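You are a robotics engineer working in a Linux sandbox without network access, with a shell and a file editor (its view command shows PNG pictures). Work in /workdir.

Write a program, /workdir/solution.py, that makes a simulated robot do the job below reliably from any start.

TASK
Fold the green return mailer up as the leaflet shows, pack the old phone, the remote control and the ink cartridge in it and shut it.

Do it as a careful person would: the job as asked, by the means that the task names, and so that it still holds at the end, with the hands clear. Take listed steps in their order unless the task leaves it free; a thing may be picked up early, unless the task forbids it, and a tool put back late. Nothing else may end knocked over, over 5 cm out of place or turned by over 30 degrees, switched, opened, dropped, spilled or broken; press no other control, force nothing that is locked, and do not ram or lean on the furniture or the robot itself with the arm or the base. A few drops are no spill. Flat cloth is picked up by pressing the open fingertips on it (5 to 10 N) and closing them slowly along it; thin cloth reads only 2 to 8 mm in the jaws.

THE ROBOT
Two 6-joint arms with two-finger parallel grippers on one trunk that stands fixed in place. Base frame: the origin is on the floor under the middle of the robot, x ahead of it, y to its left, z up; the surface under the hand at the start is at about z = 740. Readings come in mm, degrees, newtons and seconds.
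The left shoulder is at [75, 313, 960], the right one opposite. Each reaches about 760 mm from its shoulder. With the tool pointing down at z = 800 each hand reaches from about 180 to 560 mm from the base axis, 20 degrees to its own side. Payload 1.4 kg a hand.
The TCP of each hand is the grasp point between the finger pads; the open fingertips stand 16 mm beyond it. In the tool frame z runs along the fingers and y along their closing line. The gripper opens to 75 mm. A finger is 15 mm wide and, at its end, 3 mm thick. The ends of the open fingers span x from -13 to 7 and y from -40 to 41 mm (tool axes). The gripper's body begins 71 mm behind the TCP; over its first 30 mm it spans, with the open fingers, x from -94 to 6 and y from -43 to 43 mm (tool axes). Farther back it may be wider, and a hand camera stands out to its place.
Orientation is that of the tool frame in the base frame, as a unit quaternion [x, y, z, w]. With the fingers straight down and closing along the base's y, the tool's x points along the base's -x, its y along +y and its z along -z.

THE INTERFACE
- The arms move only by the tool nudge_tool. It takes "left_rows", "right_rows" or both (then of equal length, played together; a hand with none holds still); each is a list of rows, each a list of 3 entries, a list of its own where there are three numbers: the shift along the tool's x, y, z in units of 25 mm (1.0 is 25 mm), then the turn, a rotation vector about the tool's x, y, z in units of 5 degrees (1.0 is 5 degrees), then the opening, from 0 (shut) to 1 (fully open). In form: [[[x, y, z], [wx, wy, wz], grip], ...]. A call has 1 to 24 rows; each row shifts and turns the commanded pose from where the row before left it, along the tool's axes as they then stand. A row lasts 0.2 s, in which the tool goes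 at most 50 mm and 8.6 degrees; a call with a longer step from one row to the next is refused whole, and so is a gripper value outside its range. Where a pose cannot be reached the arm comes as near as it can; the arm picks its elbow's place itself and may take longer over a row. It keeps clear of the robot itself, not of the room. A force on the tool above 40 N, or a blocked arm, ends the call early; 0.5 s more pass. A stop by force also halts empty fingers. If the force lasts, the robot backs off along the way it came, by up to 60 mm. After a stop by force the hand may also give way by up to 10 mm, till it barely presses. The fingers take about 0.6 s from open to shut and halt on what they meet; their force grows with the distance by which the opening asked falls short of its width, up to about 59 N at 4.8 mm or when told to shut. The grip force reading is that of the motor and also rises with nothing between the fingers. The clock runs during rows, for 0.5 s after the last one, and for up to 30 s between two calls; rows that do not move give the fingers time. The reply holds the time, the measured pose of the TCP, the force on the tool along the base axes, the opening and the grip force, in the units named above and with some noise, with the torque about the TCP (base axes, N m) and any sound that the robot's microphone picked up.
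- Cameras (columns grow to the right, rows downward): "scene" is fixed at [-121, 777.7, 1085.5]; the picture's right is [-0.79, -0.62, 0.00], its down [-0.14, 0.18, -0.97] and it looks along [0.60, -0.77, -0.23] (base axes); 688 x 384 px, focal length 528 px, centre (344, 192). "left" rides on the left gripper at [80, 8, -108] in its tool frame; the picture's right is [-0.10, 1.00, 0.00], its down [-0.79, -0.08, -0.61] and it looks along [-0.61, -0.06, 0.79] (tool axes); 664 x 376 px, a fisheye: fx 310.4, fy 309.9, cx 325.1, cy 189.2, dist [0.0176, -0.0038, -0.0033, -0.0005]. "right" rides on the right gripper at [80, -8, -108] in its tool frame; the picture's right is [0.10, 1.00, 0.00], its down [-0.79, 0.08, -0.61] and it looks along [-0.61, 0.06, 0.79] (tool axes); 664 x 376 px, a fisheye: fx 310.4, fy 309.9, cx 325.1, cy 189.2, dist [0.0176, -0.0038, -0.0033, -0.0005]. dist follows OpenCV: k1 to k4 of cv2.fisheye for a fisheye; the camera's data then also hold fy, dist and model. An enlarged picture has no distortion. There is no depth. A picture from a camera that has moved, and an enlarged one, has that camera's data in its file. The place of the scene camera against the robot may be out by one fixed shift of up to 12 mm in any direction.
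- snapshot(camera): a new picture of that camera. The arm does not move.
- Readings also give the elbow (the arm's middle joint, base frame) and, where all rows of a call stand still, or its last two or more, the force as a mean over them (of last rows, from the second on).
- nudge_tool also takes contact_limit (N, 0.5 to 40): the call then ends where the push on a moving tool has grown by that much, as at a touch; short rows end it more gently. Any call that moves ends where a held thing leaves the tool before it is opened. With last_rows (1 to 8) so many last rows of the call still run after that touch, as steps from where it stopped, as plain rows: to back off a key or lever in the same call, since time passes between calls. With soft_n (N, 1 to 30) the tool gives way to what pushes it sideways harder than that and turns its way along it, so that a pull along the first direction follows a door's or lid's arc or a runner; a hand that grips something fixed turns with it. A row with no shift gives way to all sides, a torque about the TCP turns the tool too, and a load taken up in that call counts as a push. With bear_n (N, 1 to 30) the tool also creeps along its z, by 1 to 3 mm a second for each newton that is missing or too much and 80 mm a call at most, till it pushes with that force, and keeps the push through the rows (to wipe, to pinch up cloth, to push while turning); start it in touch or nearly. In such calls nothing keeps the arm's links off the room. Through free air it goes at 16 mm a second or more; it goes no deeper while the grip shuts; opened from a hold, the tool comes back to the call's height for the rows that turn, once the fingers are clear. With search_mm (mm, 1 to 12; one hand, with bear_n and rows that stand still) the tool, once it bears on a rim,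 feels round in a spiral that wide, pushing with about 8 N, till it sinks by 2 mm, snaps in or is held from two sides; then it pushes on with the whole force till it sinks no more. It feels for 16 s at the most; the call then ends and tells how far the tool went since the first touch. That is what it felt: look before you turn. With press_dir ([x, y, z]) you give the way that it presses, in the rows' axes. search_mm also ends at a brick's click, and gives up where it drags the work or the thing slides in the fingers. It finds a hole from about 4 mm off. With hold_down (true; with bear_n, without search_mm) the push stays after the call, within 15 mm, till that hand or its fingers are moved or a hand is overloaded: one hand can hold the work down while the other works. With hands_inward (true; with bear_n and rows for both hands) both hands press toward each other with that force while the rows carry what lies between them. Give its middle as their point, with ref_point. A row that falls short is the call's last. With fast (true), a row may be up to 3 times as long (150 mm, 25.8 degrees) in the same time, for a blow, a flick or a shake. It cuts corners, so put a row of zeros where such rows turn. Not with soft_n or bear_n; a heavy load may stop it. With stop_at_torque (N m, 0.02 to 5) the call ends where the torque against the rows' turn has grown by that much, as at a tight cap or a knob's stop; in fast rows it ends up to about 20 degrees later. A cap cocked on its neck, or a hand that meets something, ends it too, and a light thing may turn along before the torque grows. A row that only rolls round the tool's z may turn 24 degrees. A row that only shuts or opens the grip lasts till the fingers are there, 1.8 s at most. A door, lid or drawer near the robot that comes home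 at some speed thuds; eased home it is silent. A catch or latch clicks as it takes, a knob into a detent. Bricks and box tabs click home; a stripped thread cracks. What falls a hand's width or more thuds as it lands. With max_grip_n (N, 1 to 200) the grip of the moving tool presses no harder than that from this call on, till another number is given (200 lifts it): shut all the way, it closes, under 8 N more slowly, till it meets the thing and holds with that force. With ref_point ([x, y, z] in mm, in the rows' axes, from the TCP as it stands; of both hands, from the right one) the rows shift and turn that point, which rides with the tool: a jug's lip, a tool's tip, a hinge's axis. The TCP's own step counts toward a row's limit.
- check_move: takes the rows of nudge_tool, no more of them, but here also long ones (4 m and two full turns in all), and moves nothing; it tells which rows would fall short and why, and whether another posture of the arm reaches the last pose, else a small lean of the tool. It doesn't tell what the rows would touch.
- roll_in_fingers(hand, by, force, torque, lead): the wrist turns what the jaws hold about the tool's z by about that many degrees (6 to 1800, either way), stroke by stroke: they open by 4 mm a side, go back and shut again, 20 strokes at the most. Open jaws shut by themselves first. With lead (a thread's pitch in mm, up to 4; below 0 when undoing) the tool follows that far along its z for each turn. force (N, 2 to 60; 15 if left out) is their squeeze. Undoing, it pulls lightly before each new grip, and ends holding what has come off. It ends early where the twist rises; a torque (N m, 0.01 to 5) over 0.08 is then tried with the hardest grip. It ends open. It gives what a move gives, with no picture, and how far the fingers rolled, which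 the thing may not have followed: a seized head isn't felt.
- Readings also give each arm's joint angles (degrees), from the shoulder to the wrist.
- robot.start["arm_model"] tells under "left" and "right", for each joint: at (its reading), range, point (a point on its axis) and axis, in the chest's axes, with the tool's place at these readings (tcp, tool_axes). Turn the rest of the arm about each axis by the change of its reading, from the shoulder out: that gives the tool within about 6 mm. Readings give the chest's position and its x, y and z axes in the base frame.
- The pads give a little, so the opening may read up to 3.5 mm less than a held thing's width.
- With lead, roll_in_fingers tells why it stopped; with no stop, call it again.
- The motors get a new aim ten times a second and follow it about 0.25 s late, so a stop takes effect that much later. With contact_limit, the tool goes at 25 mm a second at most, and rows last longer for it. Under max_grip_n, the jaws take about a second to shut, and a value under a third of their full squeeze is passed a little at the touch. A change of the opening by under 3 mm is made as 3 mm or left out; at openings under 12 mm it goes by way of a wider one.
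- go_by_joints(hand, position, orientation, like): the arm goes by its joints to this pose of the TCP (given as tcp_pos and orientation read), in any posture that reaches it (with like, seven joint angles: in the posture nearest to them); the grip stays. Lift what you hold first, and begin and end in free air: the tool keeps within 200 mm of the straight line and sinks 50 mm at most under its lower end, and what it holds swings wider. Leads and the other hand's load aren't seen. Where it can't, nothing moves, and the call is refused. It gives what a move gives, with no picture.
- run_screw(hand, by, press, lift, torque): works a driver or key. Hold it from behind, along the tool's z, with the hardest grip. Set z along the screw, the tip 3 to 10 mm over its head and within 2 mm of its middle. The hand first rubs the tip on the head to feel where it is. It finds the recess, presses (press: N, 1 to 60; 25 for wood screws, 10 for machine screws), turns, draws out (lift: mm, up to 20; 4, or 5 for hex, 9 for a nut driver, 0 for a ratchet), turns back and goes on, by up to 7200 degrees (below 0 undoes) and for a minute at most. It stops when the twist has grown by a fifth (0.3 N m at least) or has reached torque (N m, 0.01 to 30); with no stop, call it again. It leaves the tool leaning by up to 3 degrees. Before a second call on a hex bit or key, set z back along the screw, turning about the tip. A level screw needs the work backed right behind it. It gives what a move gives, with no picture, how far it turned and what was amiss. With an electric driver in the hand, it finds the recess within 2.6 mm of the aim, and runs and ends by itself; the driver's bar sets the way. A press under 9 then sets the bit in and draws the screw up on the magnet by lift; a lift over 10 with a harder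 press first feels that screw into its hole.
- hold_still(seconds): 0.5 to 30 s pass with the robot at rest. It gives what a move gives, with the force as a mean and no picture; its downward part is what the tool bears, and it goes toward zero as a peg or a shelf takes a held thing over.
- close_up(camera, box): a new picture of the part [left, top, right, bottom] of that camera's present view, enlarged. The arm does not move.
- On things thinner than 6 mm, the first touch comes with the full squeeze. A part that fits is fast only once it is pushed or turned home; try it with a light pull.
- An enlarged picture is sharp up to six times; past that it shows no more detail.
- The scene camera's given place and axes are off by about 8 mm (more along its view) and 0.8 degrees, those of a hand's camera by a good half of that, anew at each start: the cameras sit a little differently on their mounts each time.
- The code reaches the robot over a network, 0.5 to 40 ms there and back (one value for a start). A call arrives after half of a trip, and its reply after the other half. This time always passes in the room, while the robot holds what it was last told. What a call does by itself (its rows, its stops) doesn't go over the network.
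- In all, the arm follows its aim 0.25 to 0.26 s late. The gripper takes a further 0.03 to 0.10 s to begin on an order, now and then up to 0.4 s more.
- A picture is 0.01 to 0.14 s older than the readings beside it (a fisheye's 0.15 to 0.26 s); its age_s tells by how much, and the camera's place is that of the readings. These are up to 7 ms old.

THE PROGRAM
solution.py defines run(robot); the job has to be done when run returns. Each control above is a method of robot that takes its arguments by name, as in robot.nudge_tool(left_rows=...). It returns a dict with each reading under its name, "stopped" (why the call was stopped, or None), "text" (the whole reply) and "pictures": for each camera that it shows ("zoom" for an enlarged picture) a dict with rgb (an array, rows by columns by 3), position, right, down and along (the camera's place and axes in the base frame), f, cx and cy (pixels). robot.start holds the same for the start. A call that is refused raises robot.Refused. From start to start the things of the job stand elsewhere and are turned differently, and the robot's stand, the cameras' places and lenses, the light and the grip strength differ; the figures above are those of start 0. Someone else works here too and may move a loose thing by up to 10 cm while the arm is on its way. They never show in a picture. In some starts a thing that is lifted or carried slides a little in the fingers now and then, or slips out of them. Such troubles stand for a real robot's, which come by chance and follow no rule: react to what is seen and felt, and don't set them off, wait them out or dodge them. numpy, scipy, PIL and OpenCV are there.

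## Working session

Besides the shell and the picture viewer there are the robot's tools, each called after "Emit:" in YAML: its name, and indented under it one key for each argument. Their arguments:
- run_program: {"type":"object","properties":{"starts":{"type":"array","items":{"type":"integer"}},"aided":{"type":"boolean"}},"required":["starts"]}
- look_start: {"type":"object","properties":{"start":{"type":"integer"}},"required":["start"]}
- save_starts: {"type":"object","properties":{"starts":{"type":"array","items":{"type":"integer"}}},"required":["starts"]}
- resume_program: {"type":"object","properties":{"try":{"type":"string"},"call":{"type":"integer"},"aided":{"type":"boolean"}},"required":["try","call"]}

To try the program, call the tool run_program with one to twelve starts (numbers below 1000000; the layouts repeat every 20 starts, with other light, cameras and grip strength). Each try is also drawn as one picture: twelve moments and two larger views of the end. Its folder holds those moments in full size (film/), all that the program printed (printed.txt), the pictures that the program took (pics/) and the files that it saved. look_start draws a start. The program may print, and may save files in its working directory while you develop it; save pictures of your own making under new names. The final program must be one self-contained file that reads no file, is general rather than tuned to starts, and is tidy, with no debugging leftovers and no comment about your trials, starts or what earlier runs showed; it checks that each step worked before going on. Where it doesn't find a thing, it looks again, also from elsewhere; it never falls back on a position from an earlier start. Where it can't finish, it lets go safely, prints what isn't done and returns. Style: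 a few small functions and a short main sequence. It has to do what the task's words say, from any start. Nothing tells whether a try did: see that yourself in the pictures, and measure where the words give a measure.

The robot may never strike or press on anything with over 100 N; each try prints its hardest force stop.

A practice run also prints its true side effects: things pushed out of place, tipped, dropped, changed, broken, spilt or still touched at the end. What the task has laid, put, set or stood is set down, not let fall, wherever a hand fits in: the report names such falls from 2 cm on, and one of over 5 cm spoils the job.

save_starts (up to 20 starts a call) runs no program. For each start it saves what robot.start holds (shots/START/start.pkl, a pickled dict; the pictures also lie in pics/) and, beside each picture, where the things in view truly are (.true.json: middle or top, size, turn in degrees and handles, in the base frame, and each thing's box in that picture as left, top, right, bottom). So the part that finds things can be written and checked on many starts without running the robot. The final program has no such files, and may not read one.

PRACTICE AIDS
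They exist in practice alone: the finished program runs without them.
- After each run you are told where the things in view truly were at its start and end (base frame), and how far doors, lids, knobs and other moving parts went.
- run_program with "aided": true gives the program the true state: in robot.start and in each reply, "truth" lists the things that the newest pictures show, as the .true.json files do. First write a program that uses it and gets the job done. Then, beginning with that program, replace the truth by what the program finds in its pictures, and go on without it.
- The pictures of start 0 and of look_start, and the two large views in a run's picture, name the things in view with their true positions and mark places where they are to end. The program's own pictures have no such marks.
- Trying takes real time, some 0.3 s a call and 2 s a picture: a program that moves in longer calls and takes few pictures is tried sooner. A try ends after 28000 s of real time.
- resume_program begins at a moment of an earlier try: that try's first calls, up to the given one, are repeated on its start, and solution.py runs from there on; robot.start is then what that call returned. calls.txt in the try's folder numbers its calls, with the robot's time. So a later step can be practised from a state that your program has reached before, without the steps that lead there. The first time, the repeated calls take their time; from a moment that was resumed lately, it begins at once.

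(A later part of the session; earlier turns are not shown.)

```bash
cd /workdir && wc -l geo.py arm.py eye.py card.py moves.py table.py fold.py tray.py spot.py things.py lid.py job.py && cat geo.py arm.py moves.py
```

```text
   96 geo.py
  292 arm.py
  158 eye.py
  118 card.py
  141 moves.py
  131 table.py
  183 fold.py
  134 tray.py
   86 spot.py
  144 things.py
  128 lid.py
   17 job.py
 1628 total
import itertools
import re

import cv2
import numpy as np
from scipy.spatial.transform import Rotation

# ---------------------------------------------------------------- geometry

X, Y, Z = np.eye(3)
DOWN = np.diag([-1.0, 1.0, -1.0])
TABLE = 740.0
HANDS = ("left", "right")
SIDE = {"left": 1, "right": -1}


class Failed(Exception):
    """A step did not work and cannot be put right."""


def check(condition, trouble):
    if not condition:
        raise Failed(trouble)


def unit(v):
    v = np.asarray(v, float)
    return v / np.linalg.norm(v)


def rot(axis, degrees):
    return cv2.Rodrigues(unit(axis) * np.radians(degrees))[0]


def rotvec(R):
    return np.degrees(Rotation.from_matrix(R).as_rotvec())


def frame(R=np.eye(3), p=(0, 0, 0)):
    T = np.eye(4)
    T[:3, :3], T[:3, 3] = R, p
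    return T


def inv(T):
    return frame(T[:3, :3].T, -T[:3, :3].T @ T[:3, 3])


def apply(T, points):
    return np.asarray(points, float) @ T[:3, :3].T + T[:3, 3]


def hinge(point, axis, degrees):
    R = rot(axis, degrees)
    return frame(R, point - R @ np.asarray(point, float))


def twist(x):
    return frame(Rotation.from_rotvec(np.radians(x[3:6])).as_matrix(), x[:3])


def gap(A, B):
    """Shift and turn that lead from pose A to pose B, in the outer frame."""
    return np.r_[B[:3, 3] - A[:3, 3], rotvec(B[:3, :3] @ A[:3, :3].T)]


def blend(A, B, t):
    d = gap(A, B) * t
    return frame(twist(d)[:3, :3] @ A[:3, :3], A[:3, 3] + d[:3])


def planar(x, y, yaw, z=TABLE):
    return frame(rot(Z, yaw), (x, y, z))


def heading(T):
    return np.degrees(np.arctan2(T[1, 0], T[0, 0]))


def square(axes):
    u, _, vt = np.linalg.svd(np.array(axes, float).T)
    return u @ vt


def minimise(misses, x, soft, rounds):
    """Gauss-Newton that discounts misses beyond `soft`: the best x, its misses and its covariance."""
    x = np.array(x, float)
    for _ in range(rounds):
        r = misses(x)
        J = np.array([(misses(x + d) - r) / 0.01 for d in 0.01 * np.eye(len(x))]).T
        for _ in range(4):
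            weighted = J.T / (1 + (r / soft) ** 2)
            step = -np.linalg.solve(weighted @ J, weighted @ r)
            x, r = x + step, r + J @ step
    return x, misses(x), np.linalg.inv(weighted @ J)

from geo import *
# -------------------------------------------------------------------- arms

JOINTS = [0, 1, 3, 4, 5, 6]
FRICTION = np.array([0.37, 0.3, 0.83, 0.6, 0.65, 0.6])  # degrees that an unloaded joint trails its aim
LOAD_FRICTION = np.array([0, 0.72, 0, 1.2, 0, 0])
STIFFNESS = np.array([80, 80, 80, 10, 10, 10]) * 1000 * np.radians(1) ** 2  # N mm for a degree of lag and of turn
TIP = 16.0


class Arm:
    """Kinematics of one arm, with the errors of its joints and of its camera's mount."""

    def __init__(self, start, name):
        model, chest = start["arm_model"][name], np.array(start["chest position"])
        self.name = name
        self.home = np.array(model["at"])[JOINTS]
        self.range = np.array(model["range"])[JOINTS]
        self.points = np.array(model["point"])[JOINTS] + chest
        self.axes = np.array([unit(model["axis"][j]) for j in JOINTS])
        self.cross = [np.cross(np.eye(3), a) for a in self.axes]
        self.tool = frame(square(model["tool_axes"]), model["tcp"] + chest)
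        self.q = self.home
        self.read(start)
        self.given_mount = inv(self.fk(self.q)) @ camera_pose(start["pictures"][name])
        self.set_errors(np.zeros(18))
        self.grip, self.pusher, self.trim, self.clear = 1.0, TIP * Z, np.eye(4), None
        self.relax()
        self.command = self.sent = self.fk(self.q)

    def set_errors(self, errors):
        self.errors = errors
        self.offset, self.shift, self.sag = errors[:6], errors[6:9], errors[9:12]
        self.mount = frame(twist(errors[12:])[:3, :3] @ self.given_mount[:3, :3],
                           self.given_mount[:3, 3] + errors[12:15])

    def read(self, reply):
        pose = frame(Rotation.from_quat(reply[self.name + "_orientation"]).as_matrix(),
                     reply[self.name + "_tcp_pos"])
        self.q = self.ik(pose, np.array(reply[self.name + "_joint angles"])[JOINTS], -5)[0]
        self.width = reply[self.name + "_gripper_width"]
        self.force = np.array(reply[self.name + "_ft_force"])

    def relax(self):
        """Aim at the present posture, without any push."""
        self.aim, self.lead, self.push = self.q, np.zeros(6), np.zeros(3)

    def chain(self, q):
        R, p, points, axes = np.eye(3), np.zeros(3), [], []
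        for point, axis, K, t in zip(self.points, self.axes, self.cross, np.radians(q - self.home)):
            points.append(R @ point + p)
            axes.append(R @ axis)
            R = R @ (np.eye(3) + np.sin(t) * K + (1 - np.cos(t)) * K @ K)
            p = points[-1] - R @ point
        return frame(R, p) @ self.tool, np.array(points), np.array(axes)

    def fk(self, q):
        return self.chain(q)[0]

    def jacobian(self, q):
        T, points, axes = self.chain(q)
        return T, np.vstack([np.radians(np.cross(axes, T[:3, 3] - points).T), axes.T])

    def ik(self, pose, q, margin=0.0):
        weight = np.array([1, 1, 1, 3, 3, 3.0])
        for _ in range(40):
            T, J = self.jacobian(q)
            miss, J = gap(T, pose) * weight, J * weight[:, None]
            if np.linalg.norm(miss) < 0.03:
                break
            step = np.linalg.solve(J.T @ J + 0.02 * np.eye(6), J.T @ miss)
            q = np.clip(q + step * min(1, 20 / np.abs(step).max()),
                        self.range[:, 0] + margin, self.range[:, 1] - margin)
        return q, np.linalg.norm(miss)

    def load(self, q):
        """Each joint's lever on the hand's weight, in units of 300 mm."""
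        T, points, axes = self.chain(q)
        return (np.cross(apply(T, (-38, 0, -110)) - points, -Z / 300) * axes).sum(1)

    def friction(self, q):
        return FRICTION + LOAD_FRICTION * np.abs(self.load(q))

    def bend(self, q):
        """True joint angles less the read ones."""
        return self.offset + np.r_[0, self.sag, 0, 0] * self.load(q)

    def true(self, q):
        return frame(p=self.shift) @ self.fk(q + self.bend(q))

    def solve(self, pose, q):
        """Joint readings at which the tool truly stands at the pose, and by how much it misses."""
        miss = 0
        for _ in range(2):
            bend = self.bend(q)
            q, miss = self.ik(frame(p=-self.shift) @ pose, q + bend, -4)
            q = q - bend
        kept = np.clip(q, self.range[:, 0] + 2.5, self.range[:, 1] - 2.5)
        return kept, miss + 4 * np.abs(kept - q).sum()

    @property
    def pose(self):
        return self.true(self.q)

    @property
    def goal(self):
        return self.true(self.aim)

    def order(self, aim, lead, grip):
        """The next pose to command on the way to the given joint aim, with the opening."""
        T, J = self.jacobian(aim)
        effort = np.r_[self.push, np.radians(np.cross(T[:3, :3] @ self.pusher, self.push))] @ J
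        target = self.fk(aim + lead + effort / STIFFNESS)
        step = gap(self.command, target)
        part = min(1, 44 / (np.linalg.norm(step[:3]) + 1e-9), 8.3 / (np.linalg.norm(step[3:]) + 1e-9))
        self.command = blend(self.command, target, part)
        self.aim, self.lead, self.grip, self.arrived = aim, lead, grip, part == 1
        return self.command.copy(), float(grip)

    def rows(self, orders):
        """Orders as rows of the robot's tools."""
        steps = [gap(np.eye(4), inv(a) @ b) for a, (b, _) in zip([self.sent] + [pose for pose, _ in orders], orders)]
        return [[(d[:3] / 25).tolist(), (d[3:] / 5).tolist(), grip] for d, (_, grip) in zip(steps, orders)]

    def lead_for(self, aim):
        """The lead that overcomes each joint's friction on the way to the aim."""
        friction = self.friction(aim)
        return np.clip(self.lead + 8 * (aim - self.aim), -friction, friction)


def camera_pose(picture):
    return frame(square([picture["right"], picture["down"], picture["along"]]), picture["position"])


def steps(start, poses, speed):
    """Poses at most `speed` mm apart along a path through the given ones."""
    path = []
    for pose in poses:
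        d = gap(start, pose)
        n = int(np.ceil(max(np.linalg.norm(d[:3]) / speed, np.linalg.norm(d[3:]) / min(7, speed / 2), 1e-6)))
        path += [blend(start, pose, (i + 1) / n) for i in range(n)]
        start = pose
    return path


class Rig:
    """The robot: moves in true poses, and keeps what is known of the mailer."""

    def __init__(self, robot):
        self.robot = robot
        self.arms = {name: Arm(robot.start, name) for name in HANDS}
        self.heard = []
        self.box, self.angle, self.latched = planar(340, 0, 0), {}, set()
        self.place = self.edge = None

    def __getitem__(self, name):
        return self.arms[name]

    def rehearse(self, orders):
        """Shift orders that come too near the trunk away from it, and tell what still falls short."""
        if not any(np.abs(row[:2]).max() > 0.001 for name in orders for row in self[name].rows(orders[name])):
            return None
        for _ in range(9):
            rows = {name + "_rows": self[name].rows([(frame(p=-4 * X) @ pose, grip) for pose, grip in orders[name]])
                    for name in orders}
            short = re.findall(r"(left|right) hand would fall short: row ([\d, ]+) \((.*)", self.robot.check_move(**rows)["text"])
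            if not any("robot's body" in why for _, _, why in short):
                break
            for name, numbers, why in short:
                for number in re.findall(r"\d+", numbers):
                    orders[name][int(number) - 1][0][0, 3] += 3
        return short

    def send(self, orders, **options):
        """Carry out orders; if a change in the grip ends them early, tell at which."""
        for first in range(0, len(next(iter(orders.values()))), 24):
            part = {name: poses[first:first + 24] for name, poses in orders.items()}
            trouble = self.rehearse(part)
            if not trouble:
                self.reply = self.robot.nudge_tool(**{name + "_rows": self[name].rows(part[name]) for name in part}, **options)
                self.heard += [str(self.reply[key]) for key in self.reply if "sound" in key or "hear" in key]
                trouble = self.reply["stopped"] or [self.reply[key] for key in self.reply if "out of reach" in key]
                for name, arm in self.arms.items():
                    arm.read(self.reply)
                    arm.sent = arm.fk(arm.q) if trouble else part[name][-1][0] if name in part else arm.sent
            if trouble:
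                for arm in self.arms.values():
                    arm.command = arm.sent
                if "held thing left" in trouble:
                    return first + int(re.search(r"row (\d+)", self.reply["text"])[1]) - 1
                for name in orders:
                    self[name].relax()
                raise Failed("a move was cut short: %s" % (trouble,))

    def play(self, paths, grips, pushes):
        """Play paths of equal length, one pose to a row, while the pushes change evenly to the given ones."""
        plans, rows, stages = {name: [] for name in paths}, {name: [] for name in paths}, []
        pushes = {name: pushes.get(name, self[name].push) for name in paths}
        for name, path in paths.items():
            q = self[name].aim
            for pose in path:
                q, miss = self[name].solve(pose, q)
                if miss > 8:
                    raise Failed("the %s hand cannot reach %s" % (name, pose[:3, 3].round()))
                plans[name].append(q)
        for done, aims in enumerate(zip(*plans.values())):
            for name, push in pushes.items():
                self[name].push = self[name].push + (push - self[name].push) / (len(plans[name]) - done)
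            leads = [self[name].lead_for(aim) for name, aim in zip(plans, aims)]
            while not stages or stages[-1] < done or not all(self[name].arrived for name in plans):
                stages.append(done)
                for name, aim, lead in zip(plans, aims, leads):
                    rows[name].append(self[name].order(aim, lead, grips.get(name, self[name].grip)))
        at = self.send(rows)
        if at is not None:
            for name, plan in plans.items():
                self[name].aim = plan[stages[at]]
            self.hold(1)
            self.play({name: path[stages[at]:] for name, path in paths.items()}, grips, pushes)

    def move(self, speed=25, grips={}, pushes={}, **ways):
        """Move one hand or both, each to a pose or through a list of poses; both arrive together."""
        paths = {name: steps(self[name].goal, way if isinstance(way, list) else [way], speed)
                 for name, way in ways.items()}
        count = max(map(len, paths.values()))
        for name, path in paths.items():
            path = [self[name].goal] + path
            at = np.arange(1, count + 1) * (len(path) - 1) / count
            paths[name] = [blend(path[min(int(t), len(path) - 2)], path[min(int(t), len(path) - 2) + 1],
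                                 t - min(int(t), len(path) - 2)) for t in at]
        self.play(paths, grips, pushes)

    def bear(self, **pushes):
        """Change the forces with which hands push, where they are."""
        self.move(pushes=pushes, **{name: [self[name].goal] * 3 for name in pushes})

    def hold(self, count=1, **grips):
        """Stand still for some rows, with new openings if any are given."""
        if self.send({name: [arm.order(arm.aim, arm.lead, grips.get(name, arm.grip)) for _ in range(count)]
                      for name, arm in self.arms.items()}) is not None:
            self.hold(count)

    def squeeze(self, name, force, grip=0):
        """Shut the fingers on what lies between them with that force."""
        arm = self[name]
        self.send({name: [arm.order(arm.aim, arm.lead, grip) for _ in range(4)]}, max_grip_n=force)

    def settle(self, *names, within=0.8, tries=5):
        """In free air: work each joint up to its aim."""
        before = {name: np.inf for name in names}
        self.hold(1)
        for _ in range(tries):
            rows = {}
            for name in names:
                arm = self[name]
                off = gap(arm.pose, arm.goal)
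                if np.linalg.norm(off[:3]) > within or np.linalg.norm(off[3:]) > within:
                    miss, friction = arm.aim - arm.q, arm.friction(arm.q)
                    stuck = np.abs(arm.q - before[name]) < 0.02
                    lead = np.where(miss * arm.lead > 0, arm.lead + miss + 0.15 * stuck * friction * np.sign(miss),
                                    0.85 * friction * np.sign(miss))
                    lead = np.clip(np.where(np.abs(miss) > 0.06 + 0.1 * (np.arange(6) > 2), lead, arm.lead), -3, 3)
                    rows[name], before[name] = [arm.order(arm.aim, lead, arm.grip) for _ in range(3)], arm.q
            if not rows:
                return
            self.send(rows)

    def anchor(self, name):
        """In free air: command the aim outright, since stops and opening a grip shift the commanded pose."""
        arm = self[name]
        arm.command = arm.sent = arm.fk(arm.aim)
        arm.lead, arm.push = np.zeros(6), np.zeros(3)
        arm.read(self.robot.go_by_joints(hand=name, position=arm.command[:3, 3].tolist(),
                                         orientation=Rotation.from_matrix(arm.command[:3, :3]).as_quat().tolist(),
                                         like=np.insert(arm.aim, 2, 0).tolist()))

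    def look(self, name):
        """A picture of a hand's camera at rest, with the joint readings that belong to it."""
        arm = self[name]
        for _ in range(4):
            picture = self.robot.snapshot(camera=name)["pictures"][name]
            picture["hand"], picture["q"] = name, arm.ik(camera_pose(picture) @ inv(arm.given_mount), arm.q, -5)[0]
            if np.all(np.abs(gap(arm.pose, arm.true(picture["q"]))) < (2.5, 2.5, 2.5, 0.6, 0.6, 0.6)):
                break
            self.hold(2)
        picture["into"], picture["clear"] = arm.trim @ inv(self.camera(picture)), arm.clear
        return picture

    def camera(self, picture):
        arm = self[picture["hand"]]
        return arm.true(picture["q"]) @ arm.mount

from card import *
# --------------------------------------------------------------- basic moves


def other(name):
    return HANDS[name == "left"]


def tool(p, lean=0, toward=0, yaw=0, at=(0, 0, TIP)):
    """The hand with its point `at` on p, turned by yaw and leaning toward the heading `toward`."""
    R = rot(rot(Z, toward) @ Y, lean) @ rot(Z, yaw) @ DOWN
    return frame(R, np.array(p, float) - R @ np.array(at, float))


def standing(p, lean=0, toward=0, yaw=0):
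    """The shut hand with the lowest corner of its fingertips at the height of p."""
    pose = tool(p, lean, toward, yaw)
    lowest = apply(pose, [(x, y, TIP) for x in (-5, 6) for y in (-2.5, 2.5)])[:, 2].min()
    return frame(p=(p[2] - lowest) * Z) @ pose


def raised(pose, height):
    return frame(p=height * Z) @ pose


def aloft(pose):
    return raised(pose, max(0, TABLE + 150 - pose[2, 3]))


def approach(rig, grip, **poses):
    """Come to the poses from above."""
    rig.move(speed=40, grips={name: grip for name in poses},
             **{name: [aloft(blend(rig[name].goal, pose, 0.85)), pose] for name, pose in poses.items()})


def press(rig, force, **poses):
    approach(rig, 0, **{name: raised(p, 40) for name, p in poses.items()})
    set_down(rig, force, **poses)


def set_down(rig, force, **poses):
    """Set shut fingertips down from above and keep them bearing down."""
    rig.move(speed=12, **{name: raised(p, 6) for name, p in poses.items()})
    rig.settle(*poses, within=1.5, tries=2)
    rig.move(speed=4, **{name: raised(p, -0.5) for name, p in poses.items()})
    for share in (min(3, force), force):
        rig.bear(**{name: -share * Z for name in poses})


def lift(rig, height, *names):
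    """Stop bearing down and rise."""
    for name in names:
        rig[name].push, rig[name].pusher = 0 * Z, TIP * Z
    rig.move(speed=15, **{name: raised(rig[name].goal, height) for name in names})


def pinch(rig, name, grasp, opening=0.5, force=200):
    """Come along the fingers' length and take card between them."""
    approach(rig, opening, **{name: grasp @ frame(p=-60 * Z)})
    rig.settle(name, within=2, tries=2)
    rig.move(speed=12, **{name: grasp})
    rig.squeeze(name, force)
    check(rig[name].width > 1.2, "the fingers found no card")


def let_go(rig, name, back=85, wider=18):
    """Open a pinch, draw the fingers back along their length, but hardly toward the trunk, and park."""
    arm = rig[name]
    arm.relax()
    rig.hold(2)
    rig.hold(3, **{name: max(arm.grip, min(1, (arm.width + wider) / 75))})
    arm.relax()
    arm.pusher, away = TIP * Z, -arm.goal[:3, 2]
    away[0] = max(away[0], np.interp(arm.goal[0, 3], (330, 400), (0, -0.6)))
    rig.move(speed=20, **{name: frame(p=back * unit(away)) @ arm.goal})
    park(rig, name)


def lookout(rig, name):
    s = SIDE[name]
    return tool((320, np.clip(rig.box[1, 3], -120, 40) + s * 250, TABLE + 220), 20, s * 100, -s * 80)


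def park(rig, *names):
    """Go up and aside, to where the hands' cameras see the mailer."""
    names = [name for name in names if np.abs(gap(rig[name].goal, lookout(rig, name))).max() > 25]
    for name in names:
        rig[name].push, rig[name].pusher = 0 * Z, TIP * Z
    try:
        if names:
            rig.move(speed=40, **{name: aloft(rig[name].goal) for name in names})
            rig.move(speed=40, grips={name: 1 for name in names}, **{name: lookout(rig, name) for name in names})
    except Failed:
        for name in names:
            rig[name].aim = rig[name].solve(lookout(rig, name), rig[name].home)[0]
    for name in names:
        rig.anchor(name)


def track(rig, hands=HANDS, worked=()):
    """Look where the mailer is and how far its panels are folded."""
    park(rig, *hands)
    angles = {**{part: 0 for part in worked}, **rig.angle}
    for turn in (0, 25, -25):
        if turn:
            rig.move(speed=40, **{name: raised(lookout(rig, name), 30) @ frame(rot(Z, turn)) for name in hands})
        pictures = [rig.look(name) for name in hands]
        for anywhere in (False, True):
            box, angle, quality = fit_mailer(pictures, rig.box, angles, worked, anywhere)
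            if quality > 0.88:
                rig.box, rig.angle = box, angle
                return
    raise Failed("the mailer is not to be seen as it should be")


def attempt(rig, what, done, step, *args, hands=HANDS, worked=()):
    """Repeat a step till it has worked, with a look at the mailer after each go."""
    for _ in range(4):
        if done():
            return
        try:
            step(rig, *args)
        except (Failed, rig.robot.Refused) as trouble:
            print("%s: %s" % (what, trouble))
            back_off(rig, *sorted(hands, key=lambda name: name not in what))
        track(rig, hands, worked)
    check(done(), what)


def back_off(rig, *names):
    """After a mishap: let go of everything and draw back."""
    for name in names:
        arm = rig[name]
        for _ in range(3):
            try:
                if np.abs(gap(arm.pose, lookout(rig, name))).max() > 25:
                    let_go(rig, name, 70 * (arm.pose[2, 3] < TABLE + 230), 75)
                break
            except (Failed, rig.robot.Refused):
                arm.aim = arm.solve(frame(p=(15, 0, 20)) @ arm.pose, arm.q)[0]
                rig.anchor(name)
```

```bash
cd /workdir && cat lid.py job.py things.py
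```

```text
from things import *
# ---------------------------------------------------------------------- lid

LID_HINGE = np.array([57.4, 0, 74.5])
LID = 109.4


def forward(angle):
    """The direction that has turned from upright toward the front by that angle."""
    return rot(Y, -angle) @ Z


def crease_wing(rig, name):
    """While the other hand holds the tuck flap: pinch a wing, turn it with the wrist, and push it on with one finger."""
    s, B, arm = SIDE[name], rig.box, rig[name]
    crease, grasp = np.array([57.4, s * 87, 136]), tool((57.4, s * 135, 136), 58, s * 90, -s * 90)
    finger = np.sign(grasp[0, 1]) * Y

    def at(angle, width=CARD):
        turned = hinge(crease, s * Z, min(angle, 124)) @ grasp
        tip = apply(hinge(crease, s * Z, angle) @ grasp, TIP * Z)
        return B @ frame(p=tip - apply(turned, TIP * Z + finger * (width - CARD) / 2)) @ turned

    def reached():
        rig.hold(1)
        u, v, _ = apply(inv(B) @ arm.pose, TIP * Z + finger * (arm.width - CARD) / 2) - crease
        return np.degrees(np.arctan2(-u, s * v)) % 360

    pinch(rig, other(name), B @ tool(LID_HINGE + (0, -s * 60, LID + 25), 45, -s * 90, s * 90))
    askew = hinge(apply(at(0), TIP * Z), s * Z, 28) @ at(0)
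    approach(rig, 0.55, **{name: askew @ frame(p=-55 * Z)})
    rig.settle(name, within=2, tries=2)
    rig.move(speed=12, **{name: askew})
    rig.move(speed=4, grips={name: 0.15}, **{name: at(28)})
    rig.squeeze(name, 200)
    check(arm.width > 1.2, "the wing is not in the fingers")
    rig.move(speed=12, **{name: [at(angle) for angle in np.linspace(35, 124, 9)]})
    arm.pusher = TIP * Z + finger * 8.5
    rig.move(speed=5, grips={name: 17 / 75}, **{name: at(129, 17)})
    now, share = reached(), 1
    for _ in range(10):
        rig.move(speed=4, pushes={name: B[:3, :3] @ (share, -s * share / 2, 0)}, **{name: at(min(now + 18, 158), 17)})
        before, now = now, reached()
        if now > 154:
            break
        share = min(1.75, share + 0.25 * (now < before + 8))
    rig.robot.hold_still(seconds=14)
    rig.move(speed=10, pushes={name: 0 * Z}, **{name: [at(angle, 17) for angle in np.linspace(141, 88, 4)]})
    arm.pusher = TIP * Z
    rig.move(speed=15, **{name: arm.goal @ frame(p=-55 * Z)})
    park(rig, name)
    let_go(rig, other(name), 50)
    rig.angle[name + " wing"] = 90


def crease_tuck(rig, name):
    """Pinch the tuck flap and turn it forward with the wrist, while the lid is bent back to add to the angle."""
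    s, now = SIDE[name], (rig.angle.get("lid", 0), rig.angle.get("tuck", 0))

    def at(lid, tuck):
        apex = LID_HINGE + s * 20 * Y + LID * forward(lid)
        return rig.box @ hinge(apex, -Y, lid + tuck) @ tool(apex + 52 * Z, 45, s * 90, -s * 90)

    pin(rig, other(name), -25, 93, 35, 12, 77)
    pinch(rig, name, at(*now), 0.7)
    rig[name].pusher = apply(inv(at(0, 0)) @ rig.box, LID_HINGE + s * 20 * Y + LID * Z)
    rig.move(speed=10, pushes={name: rig.box[:3, :3] @ (1.5, 0, -5)}, **{name: [at(*a) for a in np.linspace(now, (-32, 114), 14)]})
    check(rig[name].width > 1.2, "the tuck flap slipped away")
    rig.robot.hold_still(seconds=12)
    rig.move(speed=12, pushes={name: 0 * Z}, **{name: [at(*a) for a in np.linspace((-32, 114), (8, 62), 8)]})
    rig.angle.update(lid=0, tuck=64)
    let_go(rig, name, 55)
    lift(rig, 40, other(name))


def shut(rig, name):
    """Astride the tuck's crease: bend the tuck in past the front wall, then press the lid down."""
    s, B, reach = SIDE[name], rig.box, 50
    lid, tuck = rig.angle["back"] + rig.angle.get("lid", 0) - 90, rig.angle["tuck"]

    def astride(lid, tuck, width, lean, finger):
        apex = LID_HINGE + (0, s * 10, 0) + LID * forward(lid)
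        if finger < 0:
            p = apex + reach * forward(lid + tuck) - 1.4 * forward(lid + tuck + 90)
        else:
            p = apex - reach * forward(lid) - 1.4 * forward(lid + 90)
        corner = (6, finger * s * width / 2, TIP)
        return B @ tool(p, lean, 180, -s * 90, corner) @ hinge(corner, Y, -np.interp(lid, (60, 90), (58, 25)))

    def go(lid, tuck, width, lean, finger, down):
        rig[name].pusher = np.array([6, (finger > 0) * s * width / 2, TIP])
        rig.move(speed=6, grips={name: width / 75}, pushes={name: -down * Z},
                 **{name: astride(lid, tuck, width, lean, finger)})

    def lean(lid, tuck):
        return np.clip(lid + tuck / 2 - 90, -32, 24)

    inside = lid > 66 and tuck > 75
    first = astride(lid, 90, 75, 3, 1) if inside else astride(lid, tuck, 75, lean(lid, tuck), -1)
    rig.move(speed=35, grips={name: 1}, **{name: [frame(p=B[:3, 1] * s * 50) @ raised(first, 35), raised(first, 20)]})
    rig.move(speed=15, **{name: raised(first, 5)})
    rig.settle(name, within=2, tries=2)
    if not inside:
        go(lid, tuck + 3, 75, lean(lid, tuck), -1, 2)
        way = [(lid + 6, 90), (lid + 12, 100)] if lid < 12 else [(lid + 2, 114)]
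        way += [(a, b) for a, b in ((25, 106), (38, 114), (50, 118), (60, 118), (68, 114)) if a > way[-1][0]]
        for lid, tuck in way:
            go(lid, tuck, min(75, 2 * reach * np.cos(np.radians(tuck / 2)) + 2.4), lean(lid, tuck), -1, 3 + 0.5 * (lid > 20))
    B = frame(p=gap(rig[name].goal, rig[name].pose)[:3] * (1, 1, 0)) @ B
    go(max(lid, 76), 90, 75, 3, 1, 7)
    go(91, 90, 75, -3, 1, 11)
    rig.robot.hold_still(seconds=20)
    rig.angle.update(lid=91, tuck=88)
    lift(rig, 120, name)


def close(rig):
    y = np.clip(rig.edge - 345, -85, -35)
    place_tray(rig, 366, y)
    for name in HANDS:
        attempt(rig, "creasing the %s wing" % name, lambda: rig.angle.get(name + " wing", 0) > 62, crease_wing, name,
                worked=[name + " wing"])
    attempt(rig, "creasing the tuck flap", lambda: rig.angle.get("tuck", 0) > 50, crease_tuck, "left", worked=["lid", "tuck"])
    place_tray(rig, 362, y)
    attempt(rig, "shutting the lid", lambda: rig.angle["lid"] > 85, shut, "left", worked=["lid", "tuck"])
    flaps = ["left wing", "right wing", "tuck"]
    track(rig, worked=flaps)
    check(all(rig.angle[part] > 60 for part in flaps), "a flap of the lid is not inside")
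from lid import *
# ------------------------------------------------------------------ the job

STAGES = {"laying out the blank": lay_out, "creasing its flaps": crease_flaps, "building the tray": build_tray,
          "packing the three things": pack, "shutting the mailer": close}


def run(robot):
    rig, to_do = Rig(robot), list(STAGES)
    try:
        while to_do:
            STAGES[to_do[0]](rig)
            to_do.pop(0)
        print("The mailer is folded, packed and shut.")
    except (Failed, robot.Refused) as trouble:
        back_off(rig, *HANDS)
        print("Stopped at: %s. Not done: %s." % (trouble, ", ".join(to_do)))
from spot import *
# ------------------------------------------------------------------ packing

SEARCH_VIEWS = [(290, 230, 950, 0, 0), (340, 220, 940, 25, 0), (290, 230, 980, 0, 40), (340, 250, 980, 35, 20),
                (330, 210, 990, 25, -30), (330, 115, 990, 0, 0)]


def search_table(rig, things):
    """Look from ever more places till the things are found, and give their poses."""
    spots = {}
    for x, v, z, lean, yaw in SEARCH_VIEWS:
        rig.move(speed=40, **{name: tool((x, rig.box[1, 3] + s * v, z), lean, 180, s * yaw) for name, s in SIDE.items()})
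        rig.hold(1)
        pictures = [rig.look(name) for name in HANDS]
        for thing in things:
            if thing not in spots and (spot := find(rig, pictures, thing)) is not None:
                spots[thing] = spot
        if len(spots) == len(things):
            break
    park(rig, *HANDS)
    return spots


def hover(rig, name, thing, spot, grasp):
    """Come over a thing with the open hand and look again, till it lies where it is expected."""
    for _ in range(4):
        pose = grasp(spot)
        approach(rig, 1, **{name: frame(p=30 * unit(pose[:3, 0] * (1, 1, 0)) + 70 * Z) @ pose})
        rig.hold(2)
        expected, spot = spot, find(rig, [rig.look(name)], thing, spot)
        check(spot is not None, "the %s is not where it was seen" % thing)
        if np.linalg.norm(gap(expected, spot)[:2]) < 25:
            return spot
    raise Failed("the %s does not lie still" % thing)


def tow(rig, name, thing, spot, goal):
    """Draw a thing over the table by a fingertip on its top."""
    arm = rig[name]

    def easy(pose):
        q, miss = arm.solve(pose, arm.aim)
        return miss < 0.5 and q[2] > 45

    def on_top(spot):
        top, out = spot[:3, 3] + THICK * Z, np.degrees(np.arctan2(*(spot[:2, 3] - arm.points[0, :2])[::-1]))
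        if top[0] < 330:
            return standing(top, yaw=-SIDE[name] * 80)
        poses = [standing(top, lean, out + 180, out) for lean in range(10, 56, 5)]
        return next((p for p in poses if easy(p) and easy(raised(p, 70))), poses[-1])

    spot = hover(rig, name, thing, spot, on_top)
    rig.move(speed=10, grips={name: 0}, **{name: raised(on_top(spot), 50)})
    set_down(rig, 4, **{name: on_top(spot)})
    rig.move(speed=10, pushes={name: -4 * Z + 2 * unit(goal - spot[:3, 3])}, **{name: standing(goal + (THICK - 0.5) * Z)})
    rig.hold(1)
    lift(rig, 60, name)
    return planar(*goal[:2], heading(spot))


def pick(rig, name, thing, spot):
    """Take a thing by its long sides and lift it a little."""
    arm = rig[name]

    def grasp(spot):
        yaw = SIDE[name] * ((SIDE[name] * heading(spot) + 125) % 180 - 125)
        return tool(spot[:3, 3] + 3 * Z, yaw=yaw)

    spot = hover(rig, name, thing, spot, lambda spot: tool(spot[:3, 3] + 3 * Z))
    rig.move(speed=25, **{name: [raised(grasp(spot), 60), raised(grasp(spot), 30)]})
    rig.settle(name, within=2, tries=2)
    rig.move(speed=8, **{name: grasp(spot)})
    rig.squeeze(name, 35)
    rig.move(speed=10, **{name: raised(grasp(spot), 20)})
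    check(30 < arm.width < 54, "the %s is not in the fingers" % thing)


def lay_in(rig, name, level):
    """Carry the held thing over the side wall and set it down on those that lie in the tray."""
    s, arm, width = SIDE[name], rig[name], rig[name].width
    lean, v = 17 - 2 * level, -8

    def at(u, v, z):
        return rig.box @ tool((u, v, z), lean, 180, -s * 90)

    z = CARD + THICK * level + 3 + width / 2 * np.sin(np.radians(lean))
    for way in (at(-20, s * 235, 25), [at(-12, s * 180, 100), at(8, v, 100)]):
        rig.move(speed=20, **{name: way})
        check(abs(arm.width - width) < 5, "the thing slipped out")
    rig.settle(name, within=2, tries=2)
    rig.move(speed=8, **{name: at(16, v, z + 10)})
    rig.settle(name, within=1.5, tries=2)
    rig.move(speed=3, **{name: at(16, v, z - 1)})
    rig.hold(3, **{name: (width + 9) / 75})
    rig.move(speed=12, **{name: [at(16, v, z + 20), at(4, v, 110)]})
    rig.move(speed=30, **{name: at(-10, s * 200, 130)})


def put_back(rig, name, beside):
    """Set a thing that is still in the fingers down on the table."""
    arm = rig[name]
    if arm.grip == 0 and arm.width > 30:
        rig.move(speed=15, **{name: [aloft(arm.goal), tool(beside + 150 * Z), tool(beside + 8 * Z)]})


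def fetch(rig, thing, spot, level):
    """Make room for the arm, draw the thing up beside the tray and put it in."""
    name = HANDS[int(spot[1, 3] < rig.box[1, 3])]
    s, shoulder = SIDE[name], rig[name].points[0]
    passing = np.interp(420, (shoulder[0], spot[0, 3]), (shoulder[1], spot[1, 3]))
    limit = max(min(s * passing - 225, rig.edge - 305 if s > 0 else np.inf), -100)
    if s * rig.box[1, 3] > limit + 12:
        place_tray(rig, 350, s * limit)
    beside = np.array([320, rig.box[1, 3] + s * 245, TABLE])
    if np.linalg.norm(spot[:3, 3] - beside) > 30:
        spot = tow(rig, name, thing, spot, beside)
    pick(rig, name, thing, spot)
    try:
        lay_in(rig, name, level)
    finally:
        put_back(rig, name, beside)


def pack(rig):
    """Put the things in one by one, looking for them anew each time; one that slipped may lie in the tray already."""
    missing = list(LOOKS)
    for _ in range(12):
        spots = search_table(rig, missing)
        for thing in list(spots):
            if np.all(np.abs(apply(inv(rig.box), spots[thing][:3, 3])[:2]) < (75, 100)):
                missing.remove(thing)
                del spots[thing]
        if spots:
            thing = min(spots, key=lambda thing: (spots[thing][1, 3] > rig.box[1, 3], spots[thing][0, 3]))
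            try:
                fetch(rig, thing, spots[thing], len(LOOKS) - len(missing))
                missing.remove(thing)
            except (Failed, rig.robot.Refused) as trouble:
                print("packing the %s: %s" % (thing, trouble))
                back_off(rig, *HANDS)
        track(rig)
        if not missing:
            return
    raise Failed("packing the " + " and the ".join(missing))
```

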